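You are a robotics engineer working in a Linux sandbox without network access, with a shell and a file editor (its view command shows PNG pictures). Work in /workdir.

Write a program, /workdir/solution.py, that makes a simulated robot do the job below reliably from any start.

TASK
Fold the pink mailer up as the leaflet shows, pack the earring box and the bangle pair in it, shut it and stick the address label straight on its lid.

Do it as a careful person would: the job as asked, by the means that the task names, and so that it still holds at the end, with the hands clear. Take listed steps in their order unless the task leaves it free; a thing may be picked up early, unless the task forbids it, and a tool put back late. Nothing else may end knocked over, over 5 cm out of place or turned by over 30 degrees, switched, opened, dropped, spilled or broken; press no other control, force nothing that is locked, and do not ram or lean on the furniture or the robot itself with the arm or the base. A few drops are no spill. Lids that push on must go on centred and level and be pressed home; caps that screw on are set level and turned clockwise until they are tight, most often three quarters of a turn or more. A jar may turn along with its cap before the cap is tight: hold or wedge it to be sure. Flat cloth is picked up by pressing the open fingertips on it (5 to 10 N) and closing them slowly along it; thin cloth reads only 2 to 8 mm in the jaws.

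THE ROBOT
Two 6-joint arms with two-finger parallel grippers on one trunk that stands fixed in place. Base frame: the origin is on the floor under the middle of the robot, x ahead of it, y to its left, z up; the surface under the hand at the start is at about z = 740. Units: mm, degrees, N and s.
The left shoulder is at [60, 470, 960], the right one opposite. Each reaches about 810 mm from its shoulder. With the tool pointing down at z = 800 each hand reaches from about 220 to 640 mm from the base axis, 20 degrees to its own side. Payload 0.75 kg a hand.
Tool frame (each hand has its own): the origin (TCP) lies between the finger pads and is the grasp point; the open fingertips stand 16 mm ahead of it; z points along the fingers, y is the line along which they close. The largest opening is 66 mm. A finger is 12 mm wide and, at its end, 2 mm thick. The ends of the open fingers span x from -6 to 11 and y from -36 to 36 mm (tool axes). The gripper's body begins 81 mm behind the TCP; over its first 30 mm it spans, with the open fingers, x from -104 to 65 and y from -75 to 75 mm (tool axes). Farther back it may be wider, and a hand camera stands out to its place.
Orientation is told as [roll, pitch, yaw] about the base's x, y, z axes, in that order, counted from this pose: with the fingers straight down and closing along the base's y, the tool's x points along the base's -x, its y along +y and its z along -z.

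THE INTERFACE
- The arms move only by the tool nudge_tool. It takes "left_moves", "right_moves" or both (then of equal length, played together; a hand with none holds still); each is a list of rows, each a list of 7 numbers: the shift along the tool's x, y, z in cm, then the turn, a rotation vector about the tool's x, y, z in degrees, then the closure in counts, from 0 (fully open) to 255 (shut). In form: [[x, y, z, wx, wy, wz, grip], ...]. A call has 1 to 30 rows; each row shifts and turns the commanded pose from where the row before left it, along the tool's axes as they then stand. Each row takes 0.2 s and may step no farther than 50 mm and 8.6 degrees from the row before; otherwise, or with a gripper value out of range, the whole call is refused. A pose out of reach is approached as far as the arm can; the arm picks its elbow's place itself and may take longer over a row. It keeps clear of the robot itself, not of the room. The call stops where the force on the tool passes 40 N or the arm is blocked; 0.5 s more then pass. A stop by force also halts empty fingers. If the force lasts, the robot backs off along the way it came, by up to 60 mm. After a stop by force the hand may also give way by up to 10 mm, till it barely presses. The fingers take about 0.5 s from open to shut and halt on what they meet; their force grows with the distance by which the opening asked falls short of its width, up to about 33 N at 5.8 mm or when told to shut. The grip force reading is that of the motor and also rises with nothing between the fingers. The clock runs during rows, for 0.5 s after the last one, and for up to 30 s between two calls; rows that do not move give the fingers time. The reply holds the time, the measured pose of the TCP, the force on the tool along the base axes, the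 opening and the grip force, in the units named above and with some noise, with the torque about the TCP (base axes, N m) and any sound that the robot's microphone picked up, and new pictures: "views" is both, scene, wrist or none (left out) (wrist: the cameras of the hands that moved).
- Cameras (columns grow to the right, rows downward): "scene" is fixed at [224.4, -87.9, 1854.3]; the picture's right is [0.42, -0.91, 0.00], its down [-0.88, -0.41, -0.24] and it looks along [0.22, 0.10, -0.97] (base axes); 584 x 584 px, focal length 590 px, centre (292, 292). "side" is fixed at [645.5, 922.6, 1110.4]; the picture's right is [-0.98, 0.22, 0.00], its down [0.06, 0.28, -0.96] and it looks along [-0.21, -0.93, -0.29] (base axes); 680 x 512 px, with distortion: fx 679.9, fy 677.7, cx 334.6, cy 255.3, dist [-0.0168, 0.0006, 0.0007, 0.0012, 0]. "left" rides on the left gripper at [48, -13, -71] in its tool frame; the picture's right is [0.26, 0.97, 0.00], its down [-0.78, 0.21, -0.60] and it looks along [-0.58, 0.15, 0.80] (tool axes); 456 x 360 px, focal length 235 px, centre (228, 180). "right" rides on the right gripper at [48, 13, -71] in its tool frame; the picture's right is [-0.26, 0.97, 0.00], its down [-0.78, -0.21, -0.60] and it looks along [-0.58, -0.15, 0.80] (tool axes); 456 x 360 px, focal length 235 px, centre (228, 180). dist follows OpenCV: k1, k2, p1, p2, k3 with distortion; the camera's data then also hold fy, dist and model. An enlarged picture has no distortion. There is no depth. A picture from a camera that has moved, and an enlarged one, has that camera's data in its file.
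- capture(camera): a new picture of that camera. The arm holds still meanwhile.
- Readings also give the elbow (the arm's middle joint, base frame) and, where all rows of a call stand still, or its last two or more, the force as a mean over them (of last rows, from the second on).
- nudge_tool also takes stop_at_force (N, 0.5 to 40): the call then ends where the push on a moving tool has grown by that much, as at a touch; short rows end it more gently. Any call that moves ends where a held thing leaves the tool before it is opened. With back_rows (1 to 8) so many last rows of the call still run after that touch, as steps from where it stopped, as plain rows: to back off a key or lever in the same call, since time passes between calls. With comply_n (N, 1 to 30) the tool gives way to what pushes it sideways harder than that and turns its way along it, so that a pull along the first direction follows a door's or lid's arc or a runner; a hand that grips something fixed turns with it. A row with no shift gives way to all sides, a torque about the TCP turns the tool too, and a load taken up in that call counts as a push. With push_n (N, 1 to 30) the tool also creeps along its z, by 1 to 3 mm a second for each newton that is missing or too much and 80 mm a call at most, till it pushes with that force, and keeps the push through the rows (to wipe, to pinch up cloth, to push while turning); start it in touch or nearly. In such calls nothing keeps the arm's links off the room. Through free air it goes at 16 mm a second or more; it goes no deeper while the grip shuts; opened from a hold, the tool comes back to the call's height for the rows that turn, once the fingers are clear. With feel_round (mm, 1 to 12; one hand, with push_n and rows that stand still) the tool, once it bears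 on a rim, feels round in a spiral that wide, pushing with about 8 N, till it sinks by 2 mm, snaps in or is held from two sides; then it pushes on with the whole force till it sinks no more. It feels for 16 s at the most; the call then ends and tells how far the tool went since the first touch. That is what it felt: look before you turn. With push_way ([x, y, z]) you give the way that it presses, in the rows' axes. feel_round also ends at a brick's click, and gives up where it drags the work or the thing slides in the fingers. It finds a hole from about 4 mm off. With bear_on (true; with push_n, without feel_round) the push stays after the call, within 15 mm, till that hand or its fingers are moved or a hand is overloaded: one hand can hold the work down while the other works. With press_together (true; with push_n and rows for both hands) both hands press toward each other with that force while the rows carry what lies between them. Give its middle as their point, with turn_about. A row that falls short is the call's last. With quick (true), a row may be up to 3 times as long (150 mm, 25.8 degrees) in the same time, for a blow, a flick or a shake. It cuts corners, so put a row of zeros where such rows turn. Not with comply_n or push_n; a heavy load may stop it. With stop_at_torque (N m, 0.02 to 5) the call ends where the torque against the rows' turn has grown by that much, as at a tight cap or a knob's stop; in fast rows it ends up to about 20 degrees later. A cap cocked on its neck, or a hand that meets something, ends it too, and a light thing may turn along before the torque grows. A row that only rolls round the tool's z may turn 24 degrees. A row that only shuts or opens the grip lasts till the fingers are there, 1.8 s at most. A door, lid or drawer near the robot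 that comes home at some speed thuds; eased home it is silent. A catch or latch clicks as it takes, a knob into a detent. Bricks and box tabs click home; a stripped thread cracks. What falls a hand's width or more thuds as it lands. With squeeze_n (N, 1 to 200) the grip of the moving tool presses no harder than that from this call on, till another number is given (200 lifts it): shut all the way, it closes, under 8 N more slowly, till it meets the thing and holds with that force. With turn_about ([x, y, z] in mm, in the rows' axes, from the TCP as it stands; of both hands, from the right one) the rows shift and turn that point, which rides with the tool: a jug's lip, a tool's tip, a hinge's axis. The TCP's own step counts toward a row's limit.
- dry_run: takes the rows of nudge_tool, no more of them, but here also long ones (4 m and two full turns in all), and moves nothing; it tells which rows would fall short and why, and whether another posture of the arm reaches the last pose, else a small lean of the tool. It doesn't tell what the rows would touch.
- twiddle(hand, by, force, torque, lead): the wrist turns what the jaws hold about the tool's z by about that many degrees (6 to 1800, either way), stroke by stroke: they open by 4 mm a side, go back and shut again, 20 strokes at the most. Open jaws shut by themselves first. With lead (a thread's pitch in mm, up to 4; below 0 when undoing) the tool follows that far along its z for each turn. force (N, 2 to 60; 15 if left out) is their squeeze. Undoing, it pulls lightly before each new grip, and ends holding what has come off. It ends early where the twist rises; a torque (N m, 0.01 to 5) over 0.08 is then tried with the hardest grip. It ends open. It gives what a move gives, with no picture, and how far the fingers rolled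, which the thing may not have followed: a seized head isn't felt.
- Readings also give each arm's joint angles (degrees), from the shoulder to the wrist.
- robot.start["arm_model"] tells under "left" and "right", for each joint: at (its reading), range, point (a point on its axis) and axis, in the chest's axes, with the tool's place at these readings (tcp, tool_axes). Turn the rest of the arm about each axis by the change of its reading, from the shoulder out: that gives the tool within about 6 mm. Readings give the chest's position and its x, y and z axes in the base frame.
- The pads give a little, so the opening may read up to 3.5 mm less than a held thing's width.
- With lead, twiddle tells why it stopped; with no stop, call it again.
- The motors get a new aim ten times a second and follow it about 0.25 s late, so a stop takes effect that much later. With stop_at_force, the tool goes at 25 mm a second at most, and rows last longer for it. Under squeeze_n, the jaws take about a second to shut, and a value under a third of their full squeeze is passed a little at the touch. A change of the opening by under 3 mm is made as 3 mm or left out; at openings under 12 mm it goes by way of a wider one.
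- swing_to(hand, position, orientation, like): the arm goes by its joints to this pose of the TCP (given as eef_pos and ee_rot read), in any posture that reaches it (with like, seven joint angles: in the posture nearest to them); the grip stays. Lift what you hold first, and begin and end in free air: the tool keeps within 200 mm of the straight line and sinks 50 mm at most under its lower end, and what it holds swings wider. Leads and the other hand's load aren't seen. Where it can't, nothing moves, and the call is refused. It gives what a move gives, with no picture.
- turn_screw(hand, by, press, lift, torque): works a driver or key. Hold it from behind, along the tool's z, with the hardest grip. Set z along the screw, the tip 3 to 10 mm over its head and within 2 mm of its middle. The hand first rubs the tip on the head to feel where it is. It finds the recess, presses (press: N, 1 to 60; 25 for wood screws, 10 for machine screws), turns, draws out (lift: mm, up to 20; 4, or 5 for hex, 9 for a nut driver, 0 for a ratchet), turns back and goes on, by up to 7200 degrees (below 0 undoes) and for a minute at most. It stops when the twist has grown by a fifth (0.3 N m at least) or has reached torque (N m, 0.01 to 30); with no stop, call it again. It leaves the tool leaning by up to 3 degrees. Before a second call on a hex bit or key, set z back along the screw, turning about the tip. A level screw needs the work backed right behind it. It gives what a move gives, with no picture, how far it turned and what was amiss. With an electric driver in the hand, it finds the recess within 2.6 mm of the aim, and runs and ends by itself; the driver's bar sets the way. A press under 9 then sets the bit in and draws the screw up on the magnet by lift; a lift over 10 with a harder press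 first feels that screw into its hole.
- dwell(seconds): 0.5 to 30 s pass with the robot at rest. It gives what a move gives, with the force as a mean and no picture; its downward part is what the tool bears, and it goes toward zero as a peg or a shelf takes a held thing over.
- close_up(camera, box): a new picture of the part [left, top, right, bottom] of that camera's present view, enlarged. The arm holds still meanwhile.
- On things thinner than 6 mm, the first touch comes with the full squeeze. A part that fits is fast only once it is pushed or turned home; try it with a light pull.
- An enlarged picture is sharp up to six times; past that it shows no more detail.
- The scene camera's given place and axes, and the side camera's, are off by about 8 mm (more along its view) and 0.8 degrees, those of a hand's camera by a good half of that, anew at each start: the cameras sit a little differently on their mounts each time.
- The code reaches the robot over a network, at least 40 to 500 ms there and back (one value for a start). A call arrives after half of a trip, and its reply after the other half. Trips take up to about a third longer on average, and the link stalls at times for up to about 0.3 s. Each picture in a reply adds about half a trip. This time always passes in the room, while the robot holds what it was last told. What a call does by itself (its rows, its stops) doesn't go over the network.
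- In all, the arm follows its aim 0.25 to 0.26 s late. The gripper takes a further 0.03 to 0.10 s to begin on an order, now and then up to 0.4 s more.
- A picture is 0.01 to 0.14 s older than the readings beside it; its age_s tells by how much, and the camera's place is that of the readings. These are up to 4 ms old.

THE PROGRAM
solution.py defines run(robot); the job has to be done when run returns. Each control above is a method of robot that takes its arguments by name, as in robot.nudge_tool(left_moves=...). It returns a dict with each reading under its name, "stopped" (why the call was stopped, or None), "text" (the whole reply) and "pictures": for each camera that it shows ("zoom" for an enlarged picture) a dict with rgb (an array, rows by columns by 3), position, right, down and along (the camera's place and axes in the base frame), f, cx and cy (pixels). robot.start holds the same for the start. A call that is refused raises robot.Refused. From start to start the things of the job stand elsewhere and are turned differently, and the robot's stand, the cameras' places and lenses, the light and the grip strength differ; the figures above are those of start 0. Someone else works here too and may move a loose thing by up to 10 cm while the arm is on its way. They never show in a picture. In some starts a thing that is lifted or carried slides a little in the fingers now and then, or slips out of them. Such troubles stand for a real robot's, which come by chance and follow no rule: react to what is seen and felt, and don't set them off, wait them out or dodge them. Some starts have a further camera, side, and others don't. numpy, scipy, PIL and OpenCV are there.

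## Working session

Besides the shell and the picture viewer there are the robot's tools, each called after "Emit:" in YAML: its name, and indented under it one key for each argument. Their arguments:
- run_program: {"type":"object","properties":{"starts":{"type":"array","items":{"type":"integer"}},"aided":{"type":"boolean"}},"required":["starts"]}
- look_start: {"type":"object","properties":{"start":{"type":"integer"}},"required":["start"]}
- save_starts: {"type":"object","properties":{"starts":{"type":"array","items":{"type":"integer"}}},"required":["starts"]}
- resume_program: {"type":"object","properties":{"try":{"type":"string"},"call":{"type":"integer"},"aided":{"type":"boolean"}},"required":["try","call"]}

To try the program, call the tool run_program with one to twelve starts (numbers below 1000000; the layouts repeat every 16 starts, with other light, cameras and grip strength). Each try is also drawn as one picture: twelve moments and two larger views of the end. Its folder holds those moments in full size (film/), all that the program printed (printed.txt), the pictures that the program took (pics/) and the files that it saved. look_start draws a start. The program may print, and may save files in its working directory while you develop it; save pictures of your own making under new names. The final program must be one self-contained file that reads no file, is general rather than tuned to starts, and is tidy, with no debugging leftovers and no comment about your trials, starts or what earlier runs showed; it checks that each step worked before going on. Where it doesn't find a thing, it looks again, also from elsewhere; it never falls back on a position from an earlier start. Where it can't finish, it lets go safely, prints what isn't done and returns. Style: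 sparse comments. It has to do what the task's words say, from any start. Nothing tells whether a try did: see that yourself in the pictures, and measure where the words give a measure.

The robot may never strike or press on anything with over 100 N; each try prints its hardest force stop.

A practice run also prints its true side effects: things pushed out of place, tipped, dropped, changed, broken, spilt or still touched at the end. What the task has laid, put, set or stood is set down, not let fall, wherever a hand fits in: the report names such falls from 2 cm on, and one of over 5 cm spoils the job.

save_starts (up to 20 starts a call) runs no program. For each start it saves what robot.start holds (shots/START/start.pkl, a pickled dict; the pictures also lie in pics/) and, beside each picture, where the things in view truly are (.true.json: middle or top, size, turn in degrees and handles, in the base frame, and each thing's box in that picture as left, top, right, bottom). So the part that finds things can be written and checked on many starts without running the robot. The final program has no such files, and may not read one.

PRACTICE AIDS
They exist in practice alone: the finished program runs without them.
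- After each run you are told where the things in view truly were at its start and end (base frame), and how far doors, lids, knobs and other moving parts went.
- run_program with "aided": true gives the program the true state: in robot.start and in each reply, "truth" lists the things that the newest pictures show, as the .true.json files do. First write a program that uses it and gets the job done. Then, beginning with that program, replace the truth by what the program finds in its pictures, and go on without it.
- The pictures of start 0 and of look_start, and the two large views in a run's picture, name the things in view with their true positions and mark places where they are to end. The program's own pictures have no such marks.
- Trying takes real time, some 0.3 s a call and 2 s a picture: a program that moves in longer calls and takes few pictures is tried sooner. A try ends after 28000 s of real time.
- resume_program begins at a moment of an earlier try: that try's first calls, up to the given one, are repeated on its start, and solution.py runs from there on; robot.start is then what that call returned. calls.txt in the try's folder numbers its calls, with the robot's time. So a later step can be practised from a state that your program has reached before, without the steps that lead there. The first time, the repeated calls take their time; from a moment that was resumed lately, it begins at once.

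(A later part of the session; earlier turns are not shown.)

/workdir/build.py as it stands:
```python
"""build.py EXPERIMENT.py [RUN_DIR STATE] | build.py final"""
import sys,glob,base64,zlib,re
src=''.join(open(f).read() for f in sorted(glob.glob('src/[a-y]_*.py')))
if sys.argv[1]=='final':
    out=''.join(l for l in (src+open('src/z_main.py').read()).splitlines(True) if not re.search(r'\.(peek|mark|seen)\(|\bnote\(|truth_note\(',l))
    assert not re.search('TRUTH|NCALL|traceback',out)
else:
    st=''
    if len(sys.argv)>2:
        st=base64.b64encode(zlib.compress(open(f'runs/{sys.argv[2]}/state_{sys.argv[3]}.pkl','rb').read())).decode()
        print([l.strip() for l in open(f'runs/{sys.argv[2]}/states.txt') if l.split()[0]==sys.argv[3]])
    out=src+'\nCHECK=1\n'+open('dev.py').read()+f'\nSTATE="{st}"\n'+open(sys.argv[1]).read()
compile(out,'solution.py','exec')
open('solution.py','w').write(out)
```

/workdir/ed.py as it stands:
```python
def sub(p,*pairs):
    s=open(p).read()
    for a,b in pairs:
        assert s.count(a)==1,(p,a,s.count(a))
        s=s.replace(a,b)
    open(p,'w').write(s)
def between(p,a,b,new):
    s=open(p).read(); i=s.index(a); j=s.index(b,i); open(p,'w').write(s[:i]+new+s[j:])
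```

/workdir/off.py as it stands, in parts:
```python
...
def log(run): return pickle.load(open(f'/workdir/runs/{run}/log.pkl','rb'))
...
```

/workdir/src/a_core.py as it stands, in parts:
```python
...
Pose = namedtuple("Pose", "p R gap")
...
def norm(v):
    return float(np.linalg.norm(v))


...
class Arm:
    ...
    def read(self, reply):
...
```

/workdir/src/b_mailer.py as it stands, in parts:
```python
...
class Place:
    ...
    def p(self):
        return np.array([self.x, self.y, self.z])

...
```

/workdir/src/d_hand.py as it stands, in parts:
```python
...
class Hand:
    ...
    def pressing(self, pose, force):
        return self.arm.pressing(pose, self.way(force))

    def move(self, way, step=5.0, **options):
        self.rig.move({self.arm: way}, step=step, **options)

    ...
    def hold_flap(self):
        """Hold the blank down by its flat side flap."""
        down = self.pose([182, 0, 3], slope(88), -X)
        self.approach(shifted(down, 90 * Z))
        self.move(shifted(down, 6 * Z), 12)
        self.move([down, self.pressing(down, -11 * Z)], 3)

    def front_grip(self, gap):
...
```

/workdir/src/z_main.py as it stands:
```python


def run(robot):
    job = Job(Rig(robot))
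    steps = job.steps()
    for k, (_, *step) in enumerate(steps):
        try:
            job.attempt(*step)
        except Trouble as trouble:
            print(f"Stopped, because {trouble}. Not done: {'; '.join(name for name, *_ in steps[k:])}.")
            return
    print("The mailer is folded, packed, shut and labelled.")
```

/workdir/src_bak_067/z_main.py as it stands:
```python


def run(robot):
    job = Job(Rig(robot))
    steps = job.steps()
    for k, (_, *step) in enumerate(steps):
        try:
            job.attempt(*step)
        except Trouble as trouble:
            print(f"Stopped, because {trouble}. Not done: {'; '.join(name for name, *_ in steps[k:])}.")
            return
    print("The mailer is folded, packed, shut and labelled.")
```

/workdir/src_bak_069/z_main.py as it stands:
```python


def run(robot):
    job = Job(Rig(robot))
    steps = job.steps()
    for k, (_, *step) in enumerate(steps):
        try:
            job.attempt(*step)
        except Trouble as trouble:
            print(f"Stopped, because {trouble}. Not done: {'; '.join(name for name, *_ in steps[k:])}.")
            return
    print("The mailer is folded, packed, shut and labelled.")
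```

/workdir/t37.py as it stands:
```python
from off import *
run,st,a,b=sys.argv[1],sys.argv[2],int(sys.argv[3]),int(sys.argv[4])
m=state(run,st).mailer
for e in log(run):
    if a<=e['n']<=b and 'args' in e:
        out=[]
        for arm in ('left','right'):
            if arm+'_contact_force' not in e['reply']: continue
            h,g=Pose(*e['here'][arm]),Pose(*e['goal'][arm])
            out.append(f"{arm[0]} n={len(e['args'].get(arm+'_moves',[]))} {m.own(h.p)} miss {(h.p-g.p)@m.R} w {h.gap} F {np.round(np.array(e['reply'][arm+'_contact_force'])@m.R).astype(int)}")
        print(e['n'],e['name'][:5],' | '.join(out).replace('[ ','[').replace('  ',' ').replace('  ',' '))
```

```bash
cd /workdir && cat off.py | head -30; cat > t38.py <<'E'
import glob,re,sys
from off import *
for d in sorted(glob.glob('runs/0[67]*_start*')):
    try: L=log(d[5:])
    except Exception: continue
    try: notes=open(d+'/notes.txt').read()
    except Exception: continue
    marks=[int(m[1]) for m in re.finditer(r'^(\d+) == [123] ',notes,re.M)]
    if len(marks)<3: continue
    out=[]
    for a,b in zip(marks,marks[1:]):
        F=[(e['reply']['right_contact_force'][2],Pose(*e['here']['right']).p[2]-Pose(*e['goal']['right']).p[2]) for e in L if a<e['n']<=b and 'reply' in e and 'right_contact_force' in e['reply'] and 'left_moves' in e['args'] and 'right_moves' not in e['args'] and Pose(*e['here']['right']).p[2]<755]
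        F=np.array(F)
        out.append(f'med {np.median(F[:,0]):.0f} max {F[:,0].max():.0f} miss {np.median(F[:,1]):.0f}' if len(F) else '-')
    stops=re.findall(r'^(\d+)  SOUND .*\((\w+) hand\): the force',notes,re.M)
    print(d[5:],' | '.join(out),stops or '',marks if stops else '')
E
python3 t38.py
```

```text
import glob,json
exec(''.join(open(f).read() for f in sorted(glob.glob('/workdir/src/[a-y]_*.py')))+open('/workdir/dev.py').read())
from PIL import Image
def state(run,name='end'):
    ROBOT[0]=object()
    return _U(open(f'/workdir/runs/{run}/state_{name}.pkl','rb')).load()[1]
def log(run): return pickle.load(open(f'/workdir/runs/{run}/log.pkl','rb'))
def shots(run):
    """(log entry, camera name, Camera with rgb) for the pictures that the program took"""
    L=log(run); files=sorted(f for f in glob.glob(f'/workdir/runs/{run}/pics/*.png') if '/000_' not in f)
    out=[(e,c,Camera(*v)) for e in L if 'cams' in e for c,v in e['cams'].items()]
    files=files[len(files)-len(out):]
    return [(e,c,cam._replace(rgb=np.array(Image.open(f).convert('RGB')))) for (e,c,cam),f in zip(out,files)]
def save(name,rgb): Image.fromarray(np.uint8(np.clip(np.nan_to_num(rgb),0,255))).save(name)
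KEY={'front wall':'front','back wall':'back','lid':'lid','tuck flap':'tuck'}
for _n,_s in (('left',-1),('right',1)):
    for _a,_b in [('outer wall','outer'),('wall top','top'),('inner wall','inner'),('front ear','front ear'),('back ear','back ear'),('lid wing','wing')]: KEY[f'{_n} {_a}']=(_b,_s)
def true_folds(e): return {KEY[t['name'][12:]]:t['now'] for t in e['reply'].get('truth') or [] if t['name'][12:] in KEY and 'now' in t}
def true_thing(e,name): return next((t for t in e['reply'].get('truth') or [] if t['name']==name),None)
def nm(k): return {'front':'F','back':'B'}.get(k,k) if isinstance(k,str) else ('R' if k[1]>0 else 'L')+''.join(w[0] for w in k[0].split())
def draw(cam,m,fit=(),k=1):
    im=cv2.resize(cam.rgb,None,fx=k,fy=k); sh=m.showing(cam.p); px=cam.project(m.edges(cam.p)[0])*k
    for i in np.flatnonzero(sh): cv2.circle(im,tuple(np.int32((px[i]-.5)*8)),10,(0,255,0) if i in fit else (0,0,255),-1,cv2.LINE_AA,3)
    return im
def tile(ims,cols,size=None,name='a.png'):
    if size: ims=[cv2.resize(i,None,fx=size/max(i.shape),fy=size/max(i.shape),interpolation=cv2.INTER_AREA) for i in ims]
    h=max(i.shape[0] for i in ims); w=max(i.shape[1] for i in ims); W=np.zeros((h*((len(ims)-1)//cols+1),w*cols,3),np.uint8)
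    for n,i in enumerate(ims): W[h*(n//cols):h*(n//cols)+i.shape[0],w*(n%cols):w*(n%cols)+i.shape[1]]=i
    save(name,W)
060_start15 med 22 max 24 miss 7 | med 21 max 22 miss 7  
060_start2 med 20 max 22 miss 9 | med 19 max 20 miss 10  
060_start60 med 18 max 22 miss 8 | med 17 max 19 miss 10 [('95', 'right')] [56, 133, 169]
060_start9 med 22 max 26 miss 9 | med 21 max 23 miss 11  
062_start11 med 16 max 18 miss 8 | med 18 max 18 miss 10 [('434', 'left'), ('452', 'left'), ('485', 'left')] [56, 113, 148]
062_start13 med 19 max 21 miss 8 | med 17 max 19 miss 10  
062_start4 med 24 max 25 miss 10 | med 24 max 26 miss 12  
062_start7 med 22 max 23 miss 7 | med 22 max 23 miss 9  
063_start11 med 18 max 20 miss 8 | med 15 max 17 miss 10  
063_start15 med 25 max 27 miss 7 | med 21 max 23 miss 8  
063_start2 med 20 max 22 miss 9 | med 22 max 24 miss 10  
063_start22 med 20 max 21 miss 7 | med 20 max 21 miss 9  
063_start24 med 25 max 28 miss 11 | med 24 max 25 miss 13 [('95', 'right')] [58, 134, 169]
063_start26 med 20 max 21 miss 9 | med 19 max 20 miss 10  
063_start33 med 25 max 27 miss 10 | med 20 max 21 miss 13  
063_start4 med 29 max 31 miss 10 | med 30 max 32 miss 12  
064_start101 med 20 max 22 miss 10 | med 17 max 18 miss 11  
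064_start103 med 21 max 22 miss 6 | med 22 max 25 miss 8  
064_start108 med 21 max 23 miss 7 | med 19 max 20 miss 9  
064_start110 med 19 max 21 miss 9 | med 21 max 22 miss 13  
064_start112 med 23 max 25 miss 9 | med 20 max 24 miss 11 [('129', 'left')] [55, 103, 188]
064_start115 med 16 max 18 miss 8 | med 17 max 19 miss 9  
064_start121 med 31 max 35 miss 13 | med 28 max 31 miss 15  
064_start125 med 18 max 19 miss 8 | med 18 max 19 miss 9  
064_start127 med 24 max 26 miss 7 | med 24 max 26 miss 8  
064_start132 med 26 max 27 miss 9 | med 26 max 28 miss 11  
064_start139 med 17 max 19 miss 8 | med 16 max 17 miss 10  
064_start22 med 20 max 20 miss 8 | med 21 max 22 miss 10  
066_start200 med 24 max 26 miss 11 | med 24 max 26 miss 13  
066_start209 med 22 max 25 miss 11 | med 20 max 21 miss 13 [('85', 'right')] [55, 123, 159]
066_start210 med 18 max 18 miss 9 | med 16 max 17 miss 11  
067_start200 med 25 max 26 miss 11 | med 22 max 24 miss 13  
067_start207 med 24 max 26 miss 7 | med 26 max 28 miss 7  
067_start209 med 26 max 27 miss 10 | med 23 max 24 miss 13  
067_start210 med 19 max 20 miss 9 | med 19 max 21 miss 10  
067_start212 med 23 max 26 miss 10 | med 22 max 23 miss 13  
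067_start213 med 18 max 20 miss 9 | med 18 max 20 miss 11 [('119', 'left')] [55, 95, 152]
067_start214 med 22 max 23 miss 8 | med 19 max 20 miss 11  
067_start215 med 25 max 29 miss 7 | med 19 max 21 miss 9  
067_start219 med 17 max 18 miss 8 | med 19 max 21 miss 10 [('298', 'right'), ('324', 'right')] [55, 101, 136]
067_start220 med 22 max 23 miss 7 | med 22 max 24 miss 9  
067_start221 med 17 max 19 miss 7 | med 16 max 18 miss 9  
067_start222 med 22 max 24 miss 10 | med 21 max 22 miss 14  
068_start200 med 26 max 27 miss 11 | med 25 max 27 miss 13  
068_start207 med 24 max 26 miss 7 | med 25 max 26 miss 7  
068_start209 med 25 max 26 miss 10 | med 22 max 23 miss 13 [('87', 'right')] [55, 126, 162]
068_start210 med 19 max 20 miss 8 | med 17 max 18 miss 10  
068_start213 med 18 max 22 miss 10 | med 18 max 20 miss 11  
068_start219 med 18 max 19 miss 8 | med 19 max 20 miss 10  
070_start303 med 25 max 26 miss 7 | med 21 max 23 miss 8  
071_start303 med 21 max 22 miss 7 | med 19 max 20 miss 8  
071_start312 med 27 max 29 miss 11 | med 25 max 26 miss 13 [('119', 'right')] [55, 94, 155]
071_start314 med 15 max 18 miss 8 | med 16 max 17 miss 10  
071_start319 med 20 max 22 miss 7 | med 19 max 20 miss 8  
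```

```bash
cd /workdir && for a in "060_start60 s1 93 95" "063_start24 s1 93 95" "066_start209 s1 83 85" "068_start209 s1 85 87" "064_start112 s2 127 129" "067_start213 s2 117 119"; do echo "# $a"; python3 t37.py $a; set -- $a; grep "^$4  SOUND" runs/$1/notes.txt | cut -c1-110; done
```

```text
# 060_start60 s1 93 95
93 nudge l n=2 [-159.6 88.2 14.2] miss [1.2 0.4 -0.3] w 29.9 F [2 2 -2] | r n=0 [129.1 -31.3 3.5] miss [-4.3 4.9 7.8] w 0.0 F [2 0 18]
94 nudge l n=12 [-133.7 85.1 11.7] miss [-1.5 0.6 -0.5] w 8.6 F [-3 -1 2] | r n=0 [129.4 -31.4 3.5] miss [-4. 4.8 7.8] w 0.0 F [0 0 19]
95 nudge l n=3 [-131.4 84.5 12.7] miss [0.1 0. 1.2] w 1.8 F [0 -1 0] | r n=0 [128.9 -31.3 4. ] miss [-4.5 4.9 8.3] w 0.0 F [0 0 1]
95  SOUND ['stopped in row 2 (right hand): the force on the tool passed its limit at 40 N (the readings are fr
# 063_start24 s1 93 95
93 nudge l n=2 [-128.7 121.6 13.4] miss [0.2 0.4 -1. ] w 29.9 F [-2 -2 2] | r n=0 [144. -35.3 5.9] miss [-3.1 4.8 11. ] w 0.0 F [2 -2 23]
94 nudge l n=12 [-102.2 115.5 10.7] miss [-1.2 1.3 -1.5] w 8.5 F [-2 0 1] | r n=0 [144. -35.3 5.9] miss [-3.1 4.8 11. ] w 0.0 F [2 -2 22]
95 nudge l n=3 [-99.8 114.9 12.6] miss [0.5 0.9 1.1] w 1.8 F [0 0 0] | r n=0 [143.6 -35.3 6. ] miss [-3.5 4.8 11.1] w 0.0 F [-1 -1 5]
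95  SOUND ['stopped in row 2 (right hand): the force on the tool passed its limit at 40 N (the readings are fr
# 066_start209 s1 83 85
83 nudge l n=2 [-49.3 112. 14.7] miss [0.8 1.4 0.3] w 29.9 F [0 0 -2] | r n=0 [229.1 -33.6 5.3] miss [-3.7 5.1 10.6] w 0.0 F [2 -2 25]
84 nudge l n=12 [-21.9 107.2 11.4] miss [0. 2.3 -0.8] w 8.3 F [-3 -1 2] | r n=0 [229.1 -33.6 5.3] miss [-3.7 5.2 10.6] w 0.0 F [2 -3 25]
85 nudge l n=3 [-20.2 106.9 12.8] miss [1.1 2.2 1.3] w 1.8 F [0 2 0] | r n=0 [228.2 -34.5 5.5] miss [-4.6 4.2 10.7] w 9.4 F [1 -2 3]
85  SOUND ['stopped in row 2 (right hand): the force on the tool passed its limit at 40 N (the readings are fr
# 068_start209 s1 85 87
85 nudge l n=2 [-48.4 112.4 13.6] miss [0. -0.3 -0.9] w 29.9 F [-2 -1 1] | r n=0 [229. -35.7 5.1] miss [-3.7 4.6 10.2] w 0.0 F [1 -3 25]
86 nudge l n=12 [-21.8 106.7 10.4] miss [-1.5 0.1 -1.8] w 8.3 F [-2 -2 2] | r n=0 [229. -35.7 5.1] miss [-3.7 4.6 10.2] w 0.0 F [2 -3 25]
87 nudge l n=3 [-19.6 106.7 11.7] miss [-0. 0.3 0.2] w 1.8 F [0 0 1] | r n=0 [228.6 -37.6 5.2] miss [-4.1 2.7 10.3] w 9.9 F [1 -1 2]
87  SOUND ['stopped in row 1 (right hand): the force on the tool passed its limit at 40 N (the readings are fr
# 064_start112 s2 127 129
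127 nudge l n=2 [-120.7 -30.5 16.2] miss [0.7 0.9 1.8] w 29.6 F [0 0 -2] | r n=0 [177.2 58.1 4.6] miss [-6.5 5. 11.3] w 0.0 F [2 -1 22]
128 nudge l n=2 [-121. -32. 14.2] miss [0.3 -0.6 -0.2] w 29.6 F [-1 -1 1] | r n=0 [177.2 58.1 4.6] miss [-6.5 5. 11.3] w 0.0 F [2 -1 22]
129 nudge l n=12 [-118.9 -30.6 13.6] miss [-26.5 0.1 1.2] w 29.6 F [0 0 1] | r n=0 [177.1 57.9 5.2] miss [-6.5 4.9 11.9] w 0.0 F [2 -1 4]
129  SOUND ['stopped in row 5 (left hand): the force on the tool passed its limit at 40 N (the readings are fr
# 067_start213 s2 117 119
117 nudge l n=2 [-114.2 -29.2 13.6] miss [-0.4 1.1 -0.8] w 29.3 F [0 -2 2] | r n=0 [186.7 59.9 2.8] miss [-4.6 2.6 10.7] w 0.0 F [2 -1 18]
118 nudge l n=2 [-114.3 -30.5 14. ] miss [-0.6 -0.2 -0.4] w 29.3 F [2 2 -3] | r n=0 [186.6 59.9 2.8] miss [-4.7 2.6 10.7] w 0.0 F [1 0 18]
119 nudge l n=12 [-108. -29.6 13.8] miss [-23.2 -0.3 1.4] w 28.7 F [3 1 1] | r n=0 [186.3 59.9 2.9] miss [-5. 2.5 10.9] w 0.0 F [1 -2 3]
119  SOUND ['stopped in row 5 (left hand): the force on the tool passed its limit at 42 N (the readings are fr
```

```bash
cd /workdir && cat > t39.py <<'E'
import glob,re,sys,collections
from off import *
R=collections.defaultdict(list)
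for d in sorted(glob.glob('runs/0[67]*_start*')):
    if d<'runs/063': continue
    try: L=log(d[5:]); notes=open(d+'/notes.txt').read()
    except Exception: continue
    marks=[(int(m[1]),m[2]) for m in re.finditer(r'^(\d+) == (\d+ .*) \S*$',notes,re.M)]+[(10**9,'')]
    for (a,name),(b,_) in zip(marks,marks[1:]):
        for arm in ('left','right'):
            F=[norm(e['reply'][arm+'_contact_force']) for e in L if a<e['n']<=b and arm+'_contact_force' in e.get('reply',{})]
            if F: R[name,arm].append(max(F))
for k,v in R.items(): print(k,len(v),np.round(np.percentile(v,[0,25,50,75,90,100])))
E
python3 t39.py
```

```text
('0 find the things', 'left') 46 [4. 5. 6. 7. 7. 8.]
('0 find the things', 'right') 46 [4. 4. 5. 6. 7. 8.]
('1 fold the back wall up', 'left') 46 [12. 14. 17. 19. 22. 26.]
('1 fold the back wall up', 'right') 46 [18. 20. 23. 27. 28. 35.]
('2 fold the front wall up', 'left') 46 [19. 27. 29. 30. 31. 34.]
('2 fold the front wall up', 'right') 46 [17. 20. 22. 25. 27. 32.]
('3 lock the left side wall', 'left') 46 [ 8. 10. 14. 17. 21. 26.]
('3 lock the left side wall', 'right') 46 [15. 16. 16. 17. 17. 18.]
('4 lock the right side wall', 'left') 45 [15. 16. 17. 18. 18. 21.]
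('4 lock the right side wall', 'right') 45 [ 7.  9. 12. 15. 16. 23.]
('5 pack the earring box', 'left') 30 [ 4.  6.  7. 10. 11. 15.]
('5 pack the earring box', 'right') 30 [ 2.  2.  2. 14. 15. 16.]
('6 pack the bangle pair', 'left') 30 [3. 4. 4. 5. 6. 7.]
('6 pack the bangle pair', 'right') 30 [1. 1. 2. 2. 2. 2.]
("7 fold the lid's right wing", 'left') 30 [13. 14. 15. 16. 16. 17.]
("7 fold the lid's right wing", 'right') 30 [3. 4. 5. 5. 5. 6.]
('8 fold its tuck flap and left wing', 'left') 30 [3. 4. 5. 6. 7. 9.]
('8 fold its tuck flap and left wing', 'right') 30 [13. 15. 15. 17. 18. 21.]
('9 shut the lid', 'left') 29 [19. 22. 23. 25. 26. 34.]
('9 shut the lid', 'right') 29 [19. 21. 21. 22. 24. 25.]
('10 lay the label on the lid', 'left') 29 [12. 14. 15. 16. 17. 17.]
('10 lay the label on the lid', 'right') 29 [ 5.  6.  8.  9. 10. 13.]
('11 press the label down', 'left') 29 [3. 4. 4. 5. 5. 6.]
('11 press the label down', 'right') 29 [2. 2. 2. 3. 3. 3.]
```

```bash
cd /workdir && python3 - <<'E'
from ed import *
sub('src/d_hand.py',("""        self.move([down, self.pressing(down, -11 * Z)], 3)
""","""        for force in (5, 7, 9, 11):
            self.move(self.pressing(down, -force * Z), 3)
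            if self.arm.force[2] > 14:
                break
"""))
E
grep -n "def hold_flap" -A 10 src/d_hand.py; python3 t37.py 071_start312 s2 140 153
```

```text
104:    def hold_flap(self):
105-        """Hold the blank down by its flat side flap."""
106-        down = self.pose([182, 0, 3], slope(88), -X)
107-        self.approach(shifted(down, 90 * Z))
108-        self.move(shifted(down, 6 * Z), 12)
109-        for force in (5, 7, 9, 11):
110-            self.move(self.pressing(down, -force * Z), 3)
111-            if self.arm.force[2] > 14:
112-                break
113-
114-    def front_grip(self, gap):
140 nudge l n=2 [-123.2 -35.7 14.6] miss [1.2 0.9 0.1] w 30.3 F [-2 -1 2] | r n=0 [176.7 42.5 6.3] miss [-6.6 5. 13.2] w 0.0 F [2 -3 25]
141 nudge l n=2 [-123.4 -36.8 16.2] miss [1. -0.2 1.8] w 30.3 F [1 2 -3] | r n=0 [176.6 42.5 6.3] miss [-6.6 5. 13.2] w 0.0 F [2 -2 25]
142 nudge l n=2 [-125.2 -37.8 13.3] miss [-0.9 -1.1 -1.1] w 30.0 F [0 -1 2] | r n=0 [176.6 42.5 6.3] miss [-6.6 5. 13.2] w 0.0 F [3 -2 24]
143 nudge l n=12 [-97.6 -36.8 9.7] miss [-2.2 0.1 -2.7] w 8.5 F [-2 -1 2] | r n=0 [176.6 42.5 6.3] miss [-6.6 5. 13.2] w 0.0 F [1 -2 25]
144 nudge l n=3 [-94.7 -36.4 12.1] miss [-0. 0.5 0.4] w 1.9 F [-5 -3 7] | r n=0 [176.6 42.5 6.3] miss [-6.7 5.1 13.1] w 0.0 F [2 -1 24]
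145 nudge l n=12 [-93.7 -30.7 31.9] miss [ 3.2 -13.7 0. ] w 7.8 F [-3 -4 1] | r n=0 [176.4 42.7 6.3] miss [-6.9 5.2 13.2] w 0.0 F [1 -1 23]
146 nudge l n=17 [-98.9 -3.8 29.2] miss [0. -8. -4.] w 1.9 F [-1 -3 0] | r n=0 [176.4 42.8 6.3] miss [-6.9 5.3 13.2] w 0.0 F [2 -1 24]
147 nudge l n=13 [-94.1 13.6 21.8] miss [ 5. -10.6 8.9] w 4.4 F [-16 -11 23] | r n=0 [177.7 44.3 6.2] miss [-5.6 6.8 13. ] w 0.0 F [2 0 23]
148 dwell l n=0 [-92.6 17.9 20.4] miss [6.6 -6.3 7.5] w 4.4 F [-7 -7 14] | r n=0 [178.1 44.5 6.2] miss [-5.2 7. 13. ] w 0.0 F [2 0 24]
149 nudge l n=14 [-94.6 1.2 38.7] miss [4.2 4.6 5.3] w 1.9 F [7 6 -2] | r n=0 [178.1 44.2 6.2] miss [-5.1 6.8 13.1] w 0.0 F [2 -2 25]
150 nudge l n=2 [-99. -2.6 35.2] miss [-0.1 0.7 1.8] w 18.5 F [1 2 0] | r n=0 [178.1 44.2 6.2] miss [-5.1 6.8 13.1] w 0.0 F [2 -1 24]
151 nudge l n=6 [-160.6 -1.7 97.7] miss [-0.4 1.1 -1.6] w 18.5 F [2 2 -2] | r n=0 [178.1 44.2 6.2] miss [-5.1 6.8 13.1] w 0.0 F [2 -1 24]
152 nudge l n=8 [-271.6 128.3 291.1] miss [-0.6 -0.4 -2.4] w 18.5 F [0 -1 -1] | r n=0 [178.1 44.2 6.2] miss [-5.1 6.8 13.1] w 0.0 F [3 -1 25]
153 nudge l n=0 [-271.5 128.7 291.8] miss [-0.6 -0. -1.6] w 18.5 F [0 0 0] | r n=7 [186.3 39.3 102.1] miss [1.3 -0.7 -1. ] w 0.0 F [0 -1 -2]
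```

```bash
cd /workdir && python3 build.py final && python3 -m pyflakes solution.py 2>&1 | head; wc -l solution.py && cp solution.py old/solution_072.py && rm -rf src_bak_072 && cp -r src src_bak_072
```

```text
python3.13: No module named pyflakes
1774 solution.py
```

Emit:
run_program:
  starts: [328,329,330,331,332,333,334,335,336,337,338,339]

```text
start 328: the program ran to its end; ended at 1125 s after 465 calls; force stops 0; side effects: none; picture: runs/072_start328/film.png
truly, at the start (base frame, mm): pink mailer middle [308.0, -62.0, 741.0], turned -73.0 degrees; earring box middle [494.0, 299.0, 760.0], turned -101.0 degrees; pink mailer inside top [312.0, -61.0, 743.0], turned -73.0 degrees; bangle pair middle [394.0, 329.0, 761.0], turned -107.0 degrees; address label middle [365.0, -367.0, 815.0], turned -56.0 degrees; pink mailer left lid wing middle [438.0, 77.0, 741.0], turned to 0.0 degrees (shut 90.0, open 0.0); pink mailer left back ear middle [357.0, 60.0, 741.0], turned to 0.0 degrees (shut 90.0, open 0.0); pink mailer left inner wall middle [255.0, 114.0, 741.0], turned to -0.0 degrees (shut 90.0, open 0.0); order board middle [442.0, 314.0, 745.0], turned -107.0 degrees; pink mailer left wall top middle [265.0, 82.0, 741.0], turned to -0.0 degrees (shut 90.0, open 0.0); pink mailer left outer wall middle [275.0, 48.0, 741.0], turned to -0.0 degrees (shut 90.0, open 0.0); pink mailer lid middle [466.0, -14.0, 741.0], turned to -0.0 degrees (shut 90.0, open 0.0); pink mailer back wall middle [388.0, -38.0, 741.0], turned to -0.0 degrees (shut 90.0, open 0.0); pink mailer front wall middle [229.0, -86.0, 741.0], turned to 0.0 degrees (shut 90.0, open 0.0); pink mailer right front ear middle [259.0, -183.0, 741.0], turned to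 -0.0 degrees (shut 90.0, open 0.0); pink mailer right outer wall middle [341.0, -172.0, 741.0], turned to -0.0 degrees (shut 90.0, open 0.0)
truly, at the end (base frame, mm): pink mailer middle [360.0, 98.0, 741.0], turned -88.0 degrees; earring box middle [378.0, 61.0, 752.0], turned 95.0 degrees; pink mailer inside top [364.0, 98.0, 743.0], turned -88.0 degrees; bangle pair middle [366.0, 130.0, 753.0], turned -118.0 degrees; address label middle [365.0, 74.0, 804.0], turned -90.0 degrees; order board middle [442.0, 314.0, 745.0], turned -107.0 degrees; pink mailer left wall top middle [358.0, 179.0, 805.0], turned to 82.0 degrees (shut 90.0, open 0.0); pink mailer left outer wall middle [358.0, 182.0, 773.0], turned to 89.6 degrees (shut 90.0, open 0.0); pink mailer left front ear middle [329.0, 178.0, 772.0], turned to 89.5 degrees (shut 90.0, open 0.0); pink mailer left inner wall middle [358.0, 175.0, 775.0], turned to 97.3 degrees (shut 90.0, open 0.0); pink mailer left back ear middle [387.0, 179.0, 771.0], turned to 89.5 degrees (shut 90.0, open 0.0); pink mailer left lid wing middle [360.0, 169.0, 779.0], turned to 93.9 degrees (shut 90.0, open 0.0); pink mailer lid middle [361.0, 98.0, 802.0], turned to 91.5 degrees (shut 90.0, open 0.0); pink mailer right wall top middle [363.0, 18.0, 805.0], turned to 83.5 degrees (shut 90.0, open 0.0); pink mailer front wall middle [309.0, 97.0, 773.0], turned to 89.3 degrees (shut 90.0, open 0.0); pink mailer tuck flap middle [312.0, 97.0, 772.0], turned to 88.1 degrees (shut 90.0, open 0.0)
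truly, parts that move: pink mailer left lid wing turns from 90 (shut) to 0 (open) degrees: 0 at the start, -13 to 171.8 on the way, 93.9 at the end; pink mailer left back ear turns from 90 (shut) to 0 (open) degrees: 0 at the start, -40.3 to 161.4 on the way, 89.5 at the end; pink mailer left inner wall turns from 90 (shut) to 0 (open) degrees: -0 at the start, -0.7 to 109 on the way, 97.3 at the end; pink mailer left wall top turns from 90 (shut) to 0 (open) degrees: -0 at the start, -0.4 to 99.2 on the way, 82 at the end; pink mailer left outer wall turns from 90 (shut) to 0 (open) degrees: -0 at the start, -0 to 90.5 on the way, 89.6 at the end; pink mailer lid turns from 90 (shut) to 0 (open) degrees: -0 at the start, -1.6 to 91.5 on the way, 91.5 at the end; pink mailer back wall turns from 90 (shut) to 0 (open) degrees: -0 at the start, -0 to 146.8 on the way, 91.1 at the end; pink mailer front wall turns from 90 (shut) to 0 (open) degrees: 0 at the start, 0 to 148.1 on the way, 89.3 at the end
The mailer is folded, packed, shut and labelled.

start 329: the program ran to its end; ended at 1104 s after 463 calls; force stops 0; side effects: none; picture: runs/072_start329/film.png
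truly, at the start (base frame, mm): pink mailer middle [270.0, 81.0, 741.0], turned -93.0 degrees; earring box middle [455.0, 411.0, 760.0], turned -32.0 degrees; pink mailer inside top [274.0, 81.0, 743.0], turned -93.0 degrees; bangle pair middle [390.0, 328.0, 761.0], turned -38.0 degrees; address label middle [372.0, -315.0, 815.0], turned -104.0 degrees; pink mailer right outer wall middle [263.0, -34.0, 741.0], turned to -0.0 degrees (shut 90.0, open 0.0); pink mailer right back ear middle [345.0, -26.0, 741.0], turned to 0.0 degrees (shut 90.0, open 0.0); pink mailer right wall top middle [261.0, -69.0, 741.0], turned to -0.0 degrees (shut 90.0, open 0.0); pink mailer back wall middle [353.0, 76.0, 741.0], turned to -0.0 degrees (shut 90.0, open 0.0); pink mailer right front ear middle [182.0, -17.0, 741.0], turned to -0.0 degrees (shut 90.0, open 0.0); pink mailer right inner wall middle [259.0, -103.0, 741.0], turned to -0.0 degrees (shut 90.0, open 0.0); pink mailer front wall middle [187.0, 86.0, 741.0], turned to 0.0 degrees (shut 90.0, open 0.0); order board middle [421.0, 368.0, 745.0], turned -38.0 degrees; pink mailer right lid wing middle [428.0, -23.0, 741.0], turned to 0.0 degrees (shut 90.0, open 0.0); pink mailer lid middle [434.0, 71.0, 741.0], turned to -0.0 degrees (shut 90.0, open 0.0); pink mailer left back ear middle [357.0, 179.0, 741.0], turned to 0.0 degrees (shut 90.0, open 0.0)
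truly, at the end (base frame, mm): pink mailer middle [352.0, 100.0, 741.0], turned -89.0 degrees; earring box middle [364.0, 62.0, 752.0], turned -88.0 degrees; pink mailer inside top [356.0, 100.0, 743.0], turned -89.0 degrees; bangle pair middle [357.0, 132.0, 753.0], turned -53.0 degrees; address label middle [358.0, 73.0, 804.0], turned -90.0 degrees; order board middle [421.0, 368.0, 745.0], turned -38.0 degrees; pink mailer left wall top middle [351.0, 180.0, 805.0], turned to 84.0 degrees (shut 90.0, open 0.0); pink mailer left outer wall middle [350.0, 183.0, 773.0], turned to 89.6 degrees (shut 90.0, open 0.0); pink mailer left front ear middle [321.0, 179.0, 772.0], turned to 89.5 degrees (shut 90.0, open 0.0); pink mailer left inner wall middle [351.0, 176.0, 775.0], turned to 95.3 degrees (shut 90.0, open 0.0); pink mailer left back ear middle [379.0, 180.0, 771.0], turned to 89.5 degrees (shut 90.0, open 0.0); pink mailer left lid wing middle [352.0, 170.0, 779.0], turned to 93.9 degrees (shut 90.0, open 0.0); pink mailer right wall top middle [354.0, 20.0, 805.0], turned to 81.4 degrees (shut 90.0, open 0.0); pink mailer lid middle [352.0, 100.0, 802.0], turned to 91.5 degrees (shut 90.0, open 0.0); pink mailer front wall middle [300.0, 99.0, 773.0], turned to 89.2 degrees (shut 90.0, open 0.0); pink mailer tuck flap middle [303.0, 99.0, 772.0], turned to 88.1 degrees (shut 90.0, open 0.0)
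truly, parts that move: pink mailer right outer wall turns from 90 (shut) to 0 (open) degrees: -0 at the start, -3 to 90 on the way, 89.6 at the end; pink mailer right back ear turns from 90 (shut) to 0 (open) degrees: 0 at the start, -29.2 to 153.6 on the way, 89.5 at the end; pink mailer right wall top turns from 90 (shut) to 0 (open) degrees: -0 at the start, -0.5 to 98.2 on the way, 81.4 at the end; pink mailer back wall turns from 90 (shut) to 0 (open) degrees: -0 at the start, -0.2 to 146.5 on the way, 91.2 at the end; pink mailer right front ear turns from 90 (shut) to 0 (open) degrees: -0 at the start, -34.1 to 164.8 on the way, 89.7 at the end; pink mailer right inner wall turns from 90 (shut) to 0 (open) degrees: -0 at the start, -0 to 102.8 on the way, 97.9 at the end; pink mailer front wall turns from 90 (shut) to 0 (open) degrees: 0 at the start, 0 to 147.6 on the way, 89.2 at the end; pink mailer right lid wing turns from 90 (shut) to 0 (open) degrees: 0 at the start, -0.9 to 169.5 on the way, 91.6 at the end
The mailer is folded, packed, shut and labelled.

start 330: the program ran to its end; ended at 1044 s after 456 calls; force stops 0; side effects: none; picture: runs/072_start330/film.png
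truly, at the start (base frame, mm): pink mailer middle [293.0, 7.0, 741.0], turned -88.0 degrees; earring box middle [357.0, 300.0, 760.0], turned 118.0 degrees; pink mailer inside top [297.0, 7.0, 743.0], turned -88.0 degrees; bangle pair middle [454.0, 339.0, 761.0], turned 112.0 degrees; address label middle [402.0, -362.0, 815.0], turned -100.0 degrees; pink mailer right outer wall middle [297.0, -108.0, 741.0], turned to -0.0 degrees (shut 90.0, open 0.0); pink mailer right wall top middle [299.0, -142.0, 741.0], turned to -0.0 degrees (shut 90.0, open 0.0); pink mailer right back ear middle [378.0, -92.0, 741.0], turned to 0.0 degrees (shut 90.0, open 0.0); pink mailer right inner wall middle [300.0, -176.0, 741.0], turned to -0.0 degrees (shut 90.0, open 0.0); pink mailer right front ear middle [215.0, -98.0, 741.0], turned to -0.0 degrees (shut 90.0, open 0.0); pink mailer right lid wing middle [461.0, -82.0, 741.0], turned to 0.0 degrees (shut 90.0, open 0.0); pink mailer back wall middle [376.0, 10.0, 741.0], turned to -0.0 degrees (shut 90.0, open 0.0); pink mailer front wall middle [210.0, 4.0, 741.0], turned to 0.0 degrees (shut 90.0, open 0.0); pink mailer lid middle [457.0, 13.0, 741.0], turned to -0.0 degrees (shut 90.0, open 0.0); order board middle [408.0, 320.0, 745.0], turned 112.0 degrees; pink mailer left inner wall middle [286.0, 191.0, 741.0], turned to -0.0 degrees (shut 90.0, open 0.0)
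truly, at the end (base frame, mm): pink mailer middle [358.0, 59.0, 741.0], turned -90.0 degrees; earring box middle [365.0, 23.0, 752.0], turned 93.0 degrees; pink mailer inside top [362.0, 59.0, 743.0], turned -90.0 degrees; bangle pair middle [363.0, 93.0, 753.0], turned 81.0 degrees; address label middle [357.0, 35.0, 804.0], turned -89.0 degrees; order board middle [408.0, 320.0, 745.0], turned 112.0 degrees; pink mailer left wall top middle [358.0, 139.0, 805.0], turned to 83.2 degrees (shut 90.0, open 0.0); pink mailer left front ear middle [328.0, 139.0, 772.0], turned to 89.4 degrees (shut 90.0, open 0.0); pink mailer left outer wall middle [358.0, 142.0, 773.0], turned to 89.6 degrees (shut 90.0, open 0.0); pink mailer left inner wall middle [358.0, 135.0, 775.0], turned to 96.1 degrees (shut 90.0, open 0.0); pink mailer left lid wing middle [359.0, 130.0, 779.0], turned to 93.0 degrees (shut 90.0, open 0.0); pink mailer left back ear middle [386.0, 139.0, 771.0], turned to 89.5 degrees (shut 90.0, open 0.0); pink mailer lid middle [358.0, 59.0, 802.0], turned to 91.5 degrees (shut 90.0, open 0.0); pink mailer front wall middle [306.0, 59.0, 773.0], turned to 89.3 degrees (shut 90.0, open 0.0); pink mailer tuck flap middle [309.0, 59.0, 772.0], turned to 88.1 degrees (shut 90.0, open 0.0); pink mailer right wall top middle [358.0, -21.0, 805.0], turned to 81.9 degrees (shut 90.0, open 0.0)
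truly, parts that move: pink mailer right outer wall turns from 90 (shut) to 0 (open) degrees: -0 at the start, -8.9 to 89.9 on the way, 89.6 at the end; pink mailer right wall top turns from 90 (shut) to 0 (open) degrees: -0 at the start, -0.4 to 98.2 on the way, 81.9 at the end; pink mailer right back ear turns from 90 (shut) to 0 (open) degrees: 0 at the start, -20.7 to 162.8 on the way, 89.5 at the end; pink mailer right inner wall turns from 90 (shut) to 0 (open) degrees: -0 at the start, -0 to 109.2 on the way, 97.4 at the end; pink mailer right front ear turns from 90 (shut) to 0 (open) degrees: -0 at the start, -23.1 to 157.8 on the way, 89.5 at the end; pink mailer right lid wing turns from 90 (shut) to 0 (open) degrees: 0 at the start, -0.1 to 172 on the way, 93.2 at the end; pink mailer back wall turns from 90 (shut) to 0 (open) degrees: -0 at the start, -0 to 145.3 on the way, 91.1 at the end; pink mailer front wall turns from 90 (shut) to 0 (open) degrees: 0 at the start, 0 to 146.5 on the way, 89.3 at the end
The mailer is folded, packed, shut and labelled.

start 331: the program ran to its end; ended at 1111 s after 490 calls; force stops 0; side effects: none; picture: runs/072_start331/film.png
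truly, at the start (base frame, mm): pink mailer middle [358.0, 52.0, 741.0], turned -80.0 degrees; earring box middle [325.0, 413.0, 760.0], turned 73.0 degrees; pink mailer inside top [362.0, 52.0, 743.0], turned -80.0 degrees; bangle pair middle [422.0, 371.0, 761.0], turned 67.0 degrees; address label middle [362.0, -293.0, 815.0], turned -72.0 degrees; order board middle [376.0, 391.0, 745.0], turned 67.0 degrees; pink mailer right front ear middle [296.0, -64.0, 741.0], turned to -0.0 degrees (shut 90.0, open 0.0); pink mailer front wall middle [276.0, 37.0, 741.0], turned to 0.0 degrees (shut 90.0, open 0.0); pink mailer right outer wall middle [378.0, -62.0, 741.0], turned to -0.0 degrees (shut 90.0, open 0.0); pink mailer right wall top middle [385.0, -96.0, 741.0], turned to -0.0 degrees (shut 90.0, open 0.0); pink mailer right inner wall middle [391.0, -129.0, 741.0], turned to -0.0 degrees (shut 90.0, open 0.0); pink mailer left inner wall middle [325.0, 232.0, 741.0], turned to -0.0 degrees (shut 90.0, open 0.0); pink mailer left wall top middle [331.0, 199.0, 741.0], turned to -0.0 degrees (shut 90.0, open 0.0); pink mailer right back ear middle [456.0, -35.0, 741.0], turned to 0.0 degrees (shut 90.0, open 0.0); pink mailer left back ear middle [420.0, 167.0, 741.0], turned to 0.0 degrees (shut 90.0, open 0.0); pink mailer left lid wing middle [502.0, 175.0, 741.0], turned to 0.0 degrees (shut 90.0, open 0.0)
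truly, at the end (base frame, mm): pink mailer middle [359.0, 157.0, 741.0], turned -90.0 degrees; earring box middle [366.0, 118.0, 752.0], turned 5.0 degrees; pink mailer inside top [363.0, 157.0, 743.0], turned -90.0 degrees; bangle pair middle [365.0, 188.0, 753.0], turned 35.0 degrees; address label middle [358.0, 135.0, 804.0], turned -89.0 degrees; order board middle [377.0, 391.0, 745.0], turned 67.0 degrees; pink mailer left wall top middle [359.0, 238.0, 805.0], turned to 82.4 degrees (shut 90.0, open 0.0); pink mailer left outer wall middle [359.0, 241.0, 773.0], turned to 89.6 degrees (shut 90.0, open 0.0); pink mailer left front ear middle [329.0, 238.0, 772.0], turned to 89.5 degrees (shut 90.0, open 0.0); pink mailer left inner wall middle [359.0, 234.0, 775.0], turned to 96.9 degrees (shut 90.0, open 0.0); pink mailer left back ear middle [387.0, 238.0, 771.0], turned to 89.5 degrees (shut 90.0, open 0.0); pink mailer left lid wing middle [360.0, 228.0, 779.0], turned to 92.7 degrees (shut 90.0, open 0.0); pink mailer right wall top middle [359.0, 77.0, 805.0], turned to 85.9 degrees (shut 90.0, open 0.0); pink mailer lid middle [359.0, 157.0, 802.0], turned to 91.5 degrees (shut 90.0, open 0.0); pink mailer front wall middle [307.0, 157.0, 773.0], turned to 89.3 degrees (shut 90.0, open 0.0); pink mailer tuck flap middle [310.0, 157.0, 772.0], turned to 88.1 degrees (shut 90.0, open 0.0)
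truly, parts that move: pink mailer right front ear turns from 90 (shut) to 0 (open) degrees: -0 at the start, -34.8 to 159.1 on the way, 89.4 at the end; pink mailer front wall turns from 90 (shut) to 0 (open) degrees: 0 at the start, 0 to 147.8 on the way, 89.3 at the end; pink mailer right outer wall turns from 90 (shut) to 0 (open) degrees: -0 at the start, -8 to 90.5 on the way, 89.6 at the end; pink mailer right wall top turns from 90 (shut) to 0 (open) degrees: -0 at the start, -0.3 to 99.6 on the way, 85.9 at the end; pink mailer right inner wall turns from 90 (shut) to 0 (open) degrees: -0 at the start, -0 to 99.5 on the way, 93.4 at the end; pink mailer left inner wall turns from 90 (shut) to 0 (open) degrees: -0 at the start, -0 to 108.4 on the way, 96.9 at the end; pink mailer left wall top turns from 90 (shut) to 0 (open) degrees: -0 at the start, -0.4 to 98.4 on the way, 82.4 at the end; pink mailer right back ear turns from 90 (shut) to 0 (open) degrees: 0 at the start, -23.1 to 161.8 on the way, 89.5 at the end
The mailer is folded, packed, shut and labelled.

start 332: the program ran to its end; ended at 1125 s after 452 calls; force stops 0; side effects: none; picture: runs/072_start332/film.png
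truly, at the start (base frame, mm): pink mailer middle [327.0, -100.0, 741.0], turned -82.0 degrees; earring box middle [389.0, 270.0, 760.0], turned 100.0 degrees; pink mailer inside top [331.0, -100.0, 743.0], turned -82.0 degrees; bangle pair middle [494.0, 279.0, 761.0], turned 94.0 degrees; address label middle [332.0, -434.0, 815.0], turned -100.0 degrees; order board middle [444.0, 275.0, 745.0], turned 94.0 degrees; pink mailer left inner wall middle [300.0, 82.0, 741.0], turned to -0.0 degrees (shut 90.0, open 0.0); pink mailer left wall top middle [305.0, 48.0, 741.0], turned to -0.0 degrees (shut 90.0, open 0.0); pink mailer left back ear middle [392.0, 13.0, 741.0], turned to 0.0 degrees (shut 90.0, open 0.0); pink mailer right outer wall middle [343.0, -214.0, 741.0], turned to -0.0 degrees (shut 90.0, open 0.0); pink mailer front wall middle [245.0, -112.0, 741.0], turned to 0.0 degrees (shut 90.0, open 0.0); pink mailer right front ear middle [261.0, -214.0, 741.0], turned to -0.0 degrees (shut 90.0, open 0.0); pink mailer left outer wall middle [310.0, 13.0, 741.0], turned to -0.0 degrees (shut 90.0, open 0.0); pink mailer left lid wing middle [475.0, 18.0, 741.0], turned to 0.0 degrees (shut 90.0, open 0.0); pink mailer back wall middle [409.0, -88.0, 741.0], turned to -0.0 degrees (shut 90.0, open 0.0); pink mailer right wall top middle [348.0, -249.0, 741.0], turned to -0.0 degrees (shut 90.0, open 0.0)
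truly, at the end (base frame, mm): pink mailer middle [365.0, 22.0, 741.0], turned -89.0 degrees; earring box middle [376.0, -16.0, 752.0], turned 96.0 degrees; pink mailer inside top [369.0, 22.0, 743.0], turned -89.0 degrees; bangle pair middle [369.0, 54.0, 753.0], turned 23.0 degrees; address label middle [364.0, 1.0, 804.0], turned -89.0 degrees; order board middle [444.0, 275.0, 745.0], turned 94.0 degrees; pink mailer left wall top middle [363.0, 102.0, 805.0], turned to 81.9 degrees (shut 90.0, open 0.0); pink mailer left front ear middle [333.0, 101.0, 772.0], turned to 89.5 degrees (shut 90.0, open 0.0); pink mailer left outer wall middle [363.0, 105.0, 773.0], turned to 89.6 degrees (shut 90.0, open 0.0); pink mailer left inner wall middle [363.0, 98.0, 775.0], turned to 97.4 degrees (shut 90.0, open 0.0); pink mailer left lid wing middle [364.0, 92.0, 779.0], turned to 93.7 degrees (shut 90.0, open 0.0); pink mailer left back ear middle [391.0, 102.0, 771.0], turned to 89.5 degrees (shut 90.0, open 0.0); pink mailer right wall top middle [367.0, -58.0, 805.0], turned to 84.4 degrees (shut 90.0, open 0.0); pink mailer lid middle [365.0, 22.0, 802.0], turned to 91.5 degrees (shut 90.0, open 0.0); pink mailer front wall middle [313.0, 20.0, 773.0], turned to 89.3 degrees (shut 90.0, open 0.0)
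truly, parts that move: pink mailer left inner wall turns from 90 (shut) to 0 (open) degrees: -0 at the start, -1.6 to 107.7 on the way, 97.4 at the end; pink mailer left wall top turns from 90 (shut) to 0 (open) degrees: -0 at the start, -0.3 to 99.6 on the way, 81.9 at the end; pink mailer left back ear turns from 90 (shut) to 0 (open) degrees: 0 at the start, -40.1 to 157.6 on the way, 89.5 at the end; pink mailer right outer wall turns from 90 (shut) to 0 (open) degrees: -0 at the start, -6.5 to 89.8 on the way, 89.6 at the end; pink mailer front wall turns from 90 (shut) to 0 (open) degrees: 0 at the start, 0 to 148.2 on the way, 89.3 at the end; pink mailer right front ear turns from 90 (shut) to 0 (open) degrees: -0 at the start, -36.1 to 159.4 on the way, 89.4 at the end; pink mailer left outer wall turns from 90 (shut) to 0 (open) degrees: -0 at the start, -0.1 to 90.5 on the way, 89.6 at the end; pink mailer left lid wing turns from 90 (shut) to 0 (open) degrees: 0 at the start, -14.5 to 165.5 on the way, 93.7 at the end
The mailer is folded, packed, shut and labelled.

start 333: the program ran to its end; ended at 1160 s after 474 calls; force stops 0; side effects: none; picture: runs/072_start333/film.png
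truly, at the start (base frame, mm): pink mailer middle [260.0, -5.0, 741.0], turned -116.0 degrees; earring box middle [439.0, 345.0, 760.0], turned -127.0 degrees; pink mailer inside top [264.0, -7.0, 743.0], turned -116.0 degrees; bangle pair middle [363.0, 417.0, 761.0], turned -133.0 degrees; address label middle [345.0, -315.0, 815.0], turned -96.0 degrees; pink mailer back wall middle [334.0, -42.0, 741.0], turned to -0.0 degrees (shut 90.0, open 0.0); pink mailer lid middle [407.0, -78.0, 741.0], turned to -0.0 degrees (shut 90.0, open 0.0); pink mailer right back ear middle [287.0, -133.0, 741.0], turned to 0.0 degrees (shut 90.0, open 0.0); pink mailer right lid wing middle [365.0, -163.0, 741.0], turned to 0.0 degrees (shut 90.0, open 0.0); pink mailer left inner wall middle [342.0, 159.0, 741.0], turned to -0.0 degrees (shut 90.0, open 0.0); order board middle [399.0, 383.0, 745.0], turned -133.0 degrees; pink mailer left back ear middle [379.0, 50.0, 741.0], turned to 0.0 degrees (shut 90.0, open 0.0); pink mailer left lid wing middle [449.0, 7.0, 741.0], turned to 0.0 degrees (shut 90.0, open 0.0); pink mailer tuck flap middle [477.0, -113.0, 741.0], turned to -0.0 degrees (shut 90.0, open 0.0); pink mailer right outer wall middle [209.0, -108.0, 741.0], turned to -0.0 degrees (shut 90.0, open 0.0); pink mailer left wall top middle [327.0, 129.0, 741.0], turned to -0.0 degrees (shut 90.0, open 0.0)
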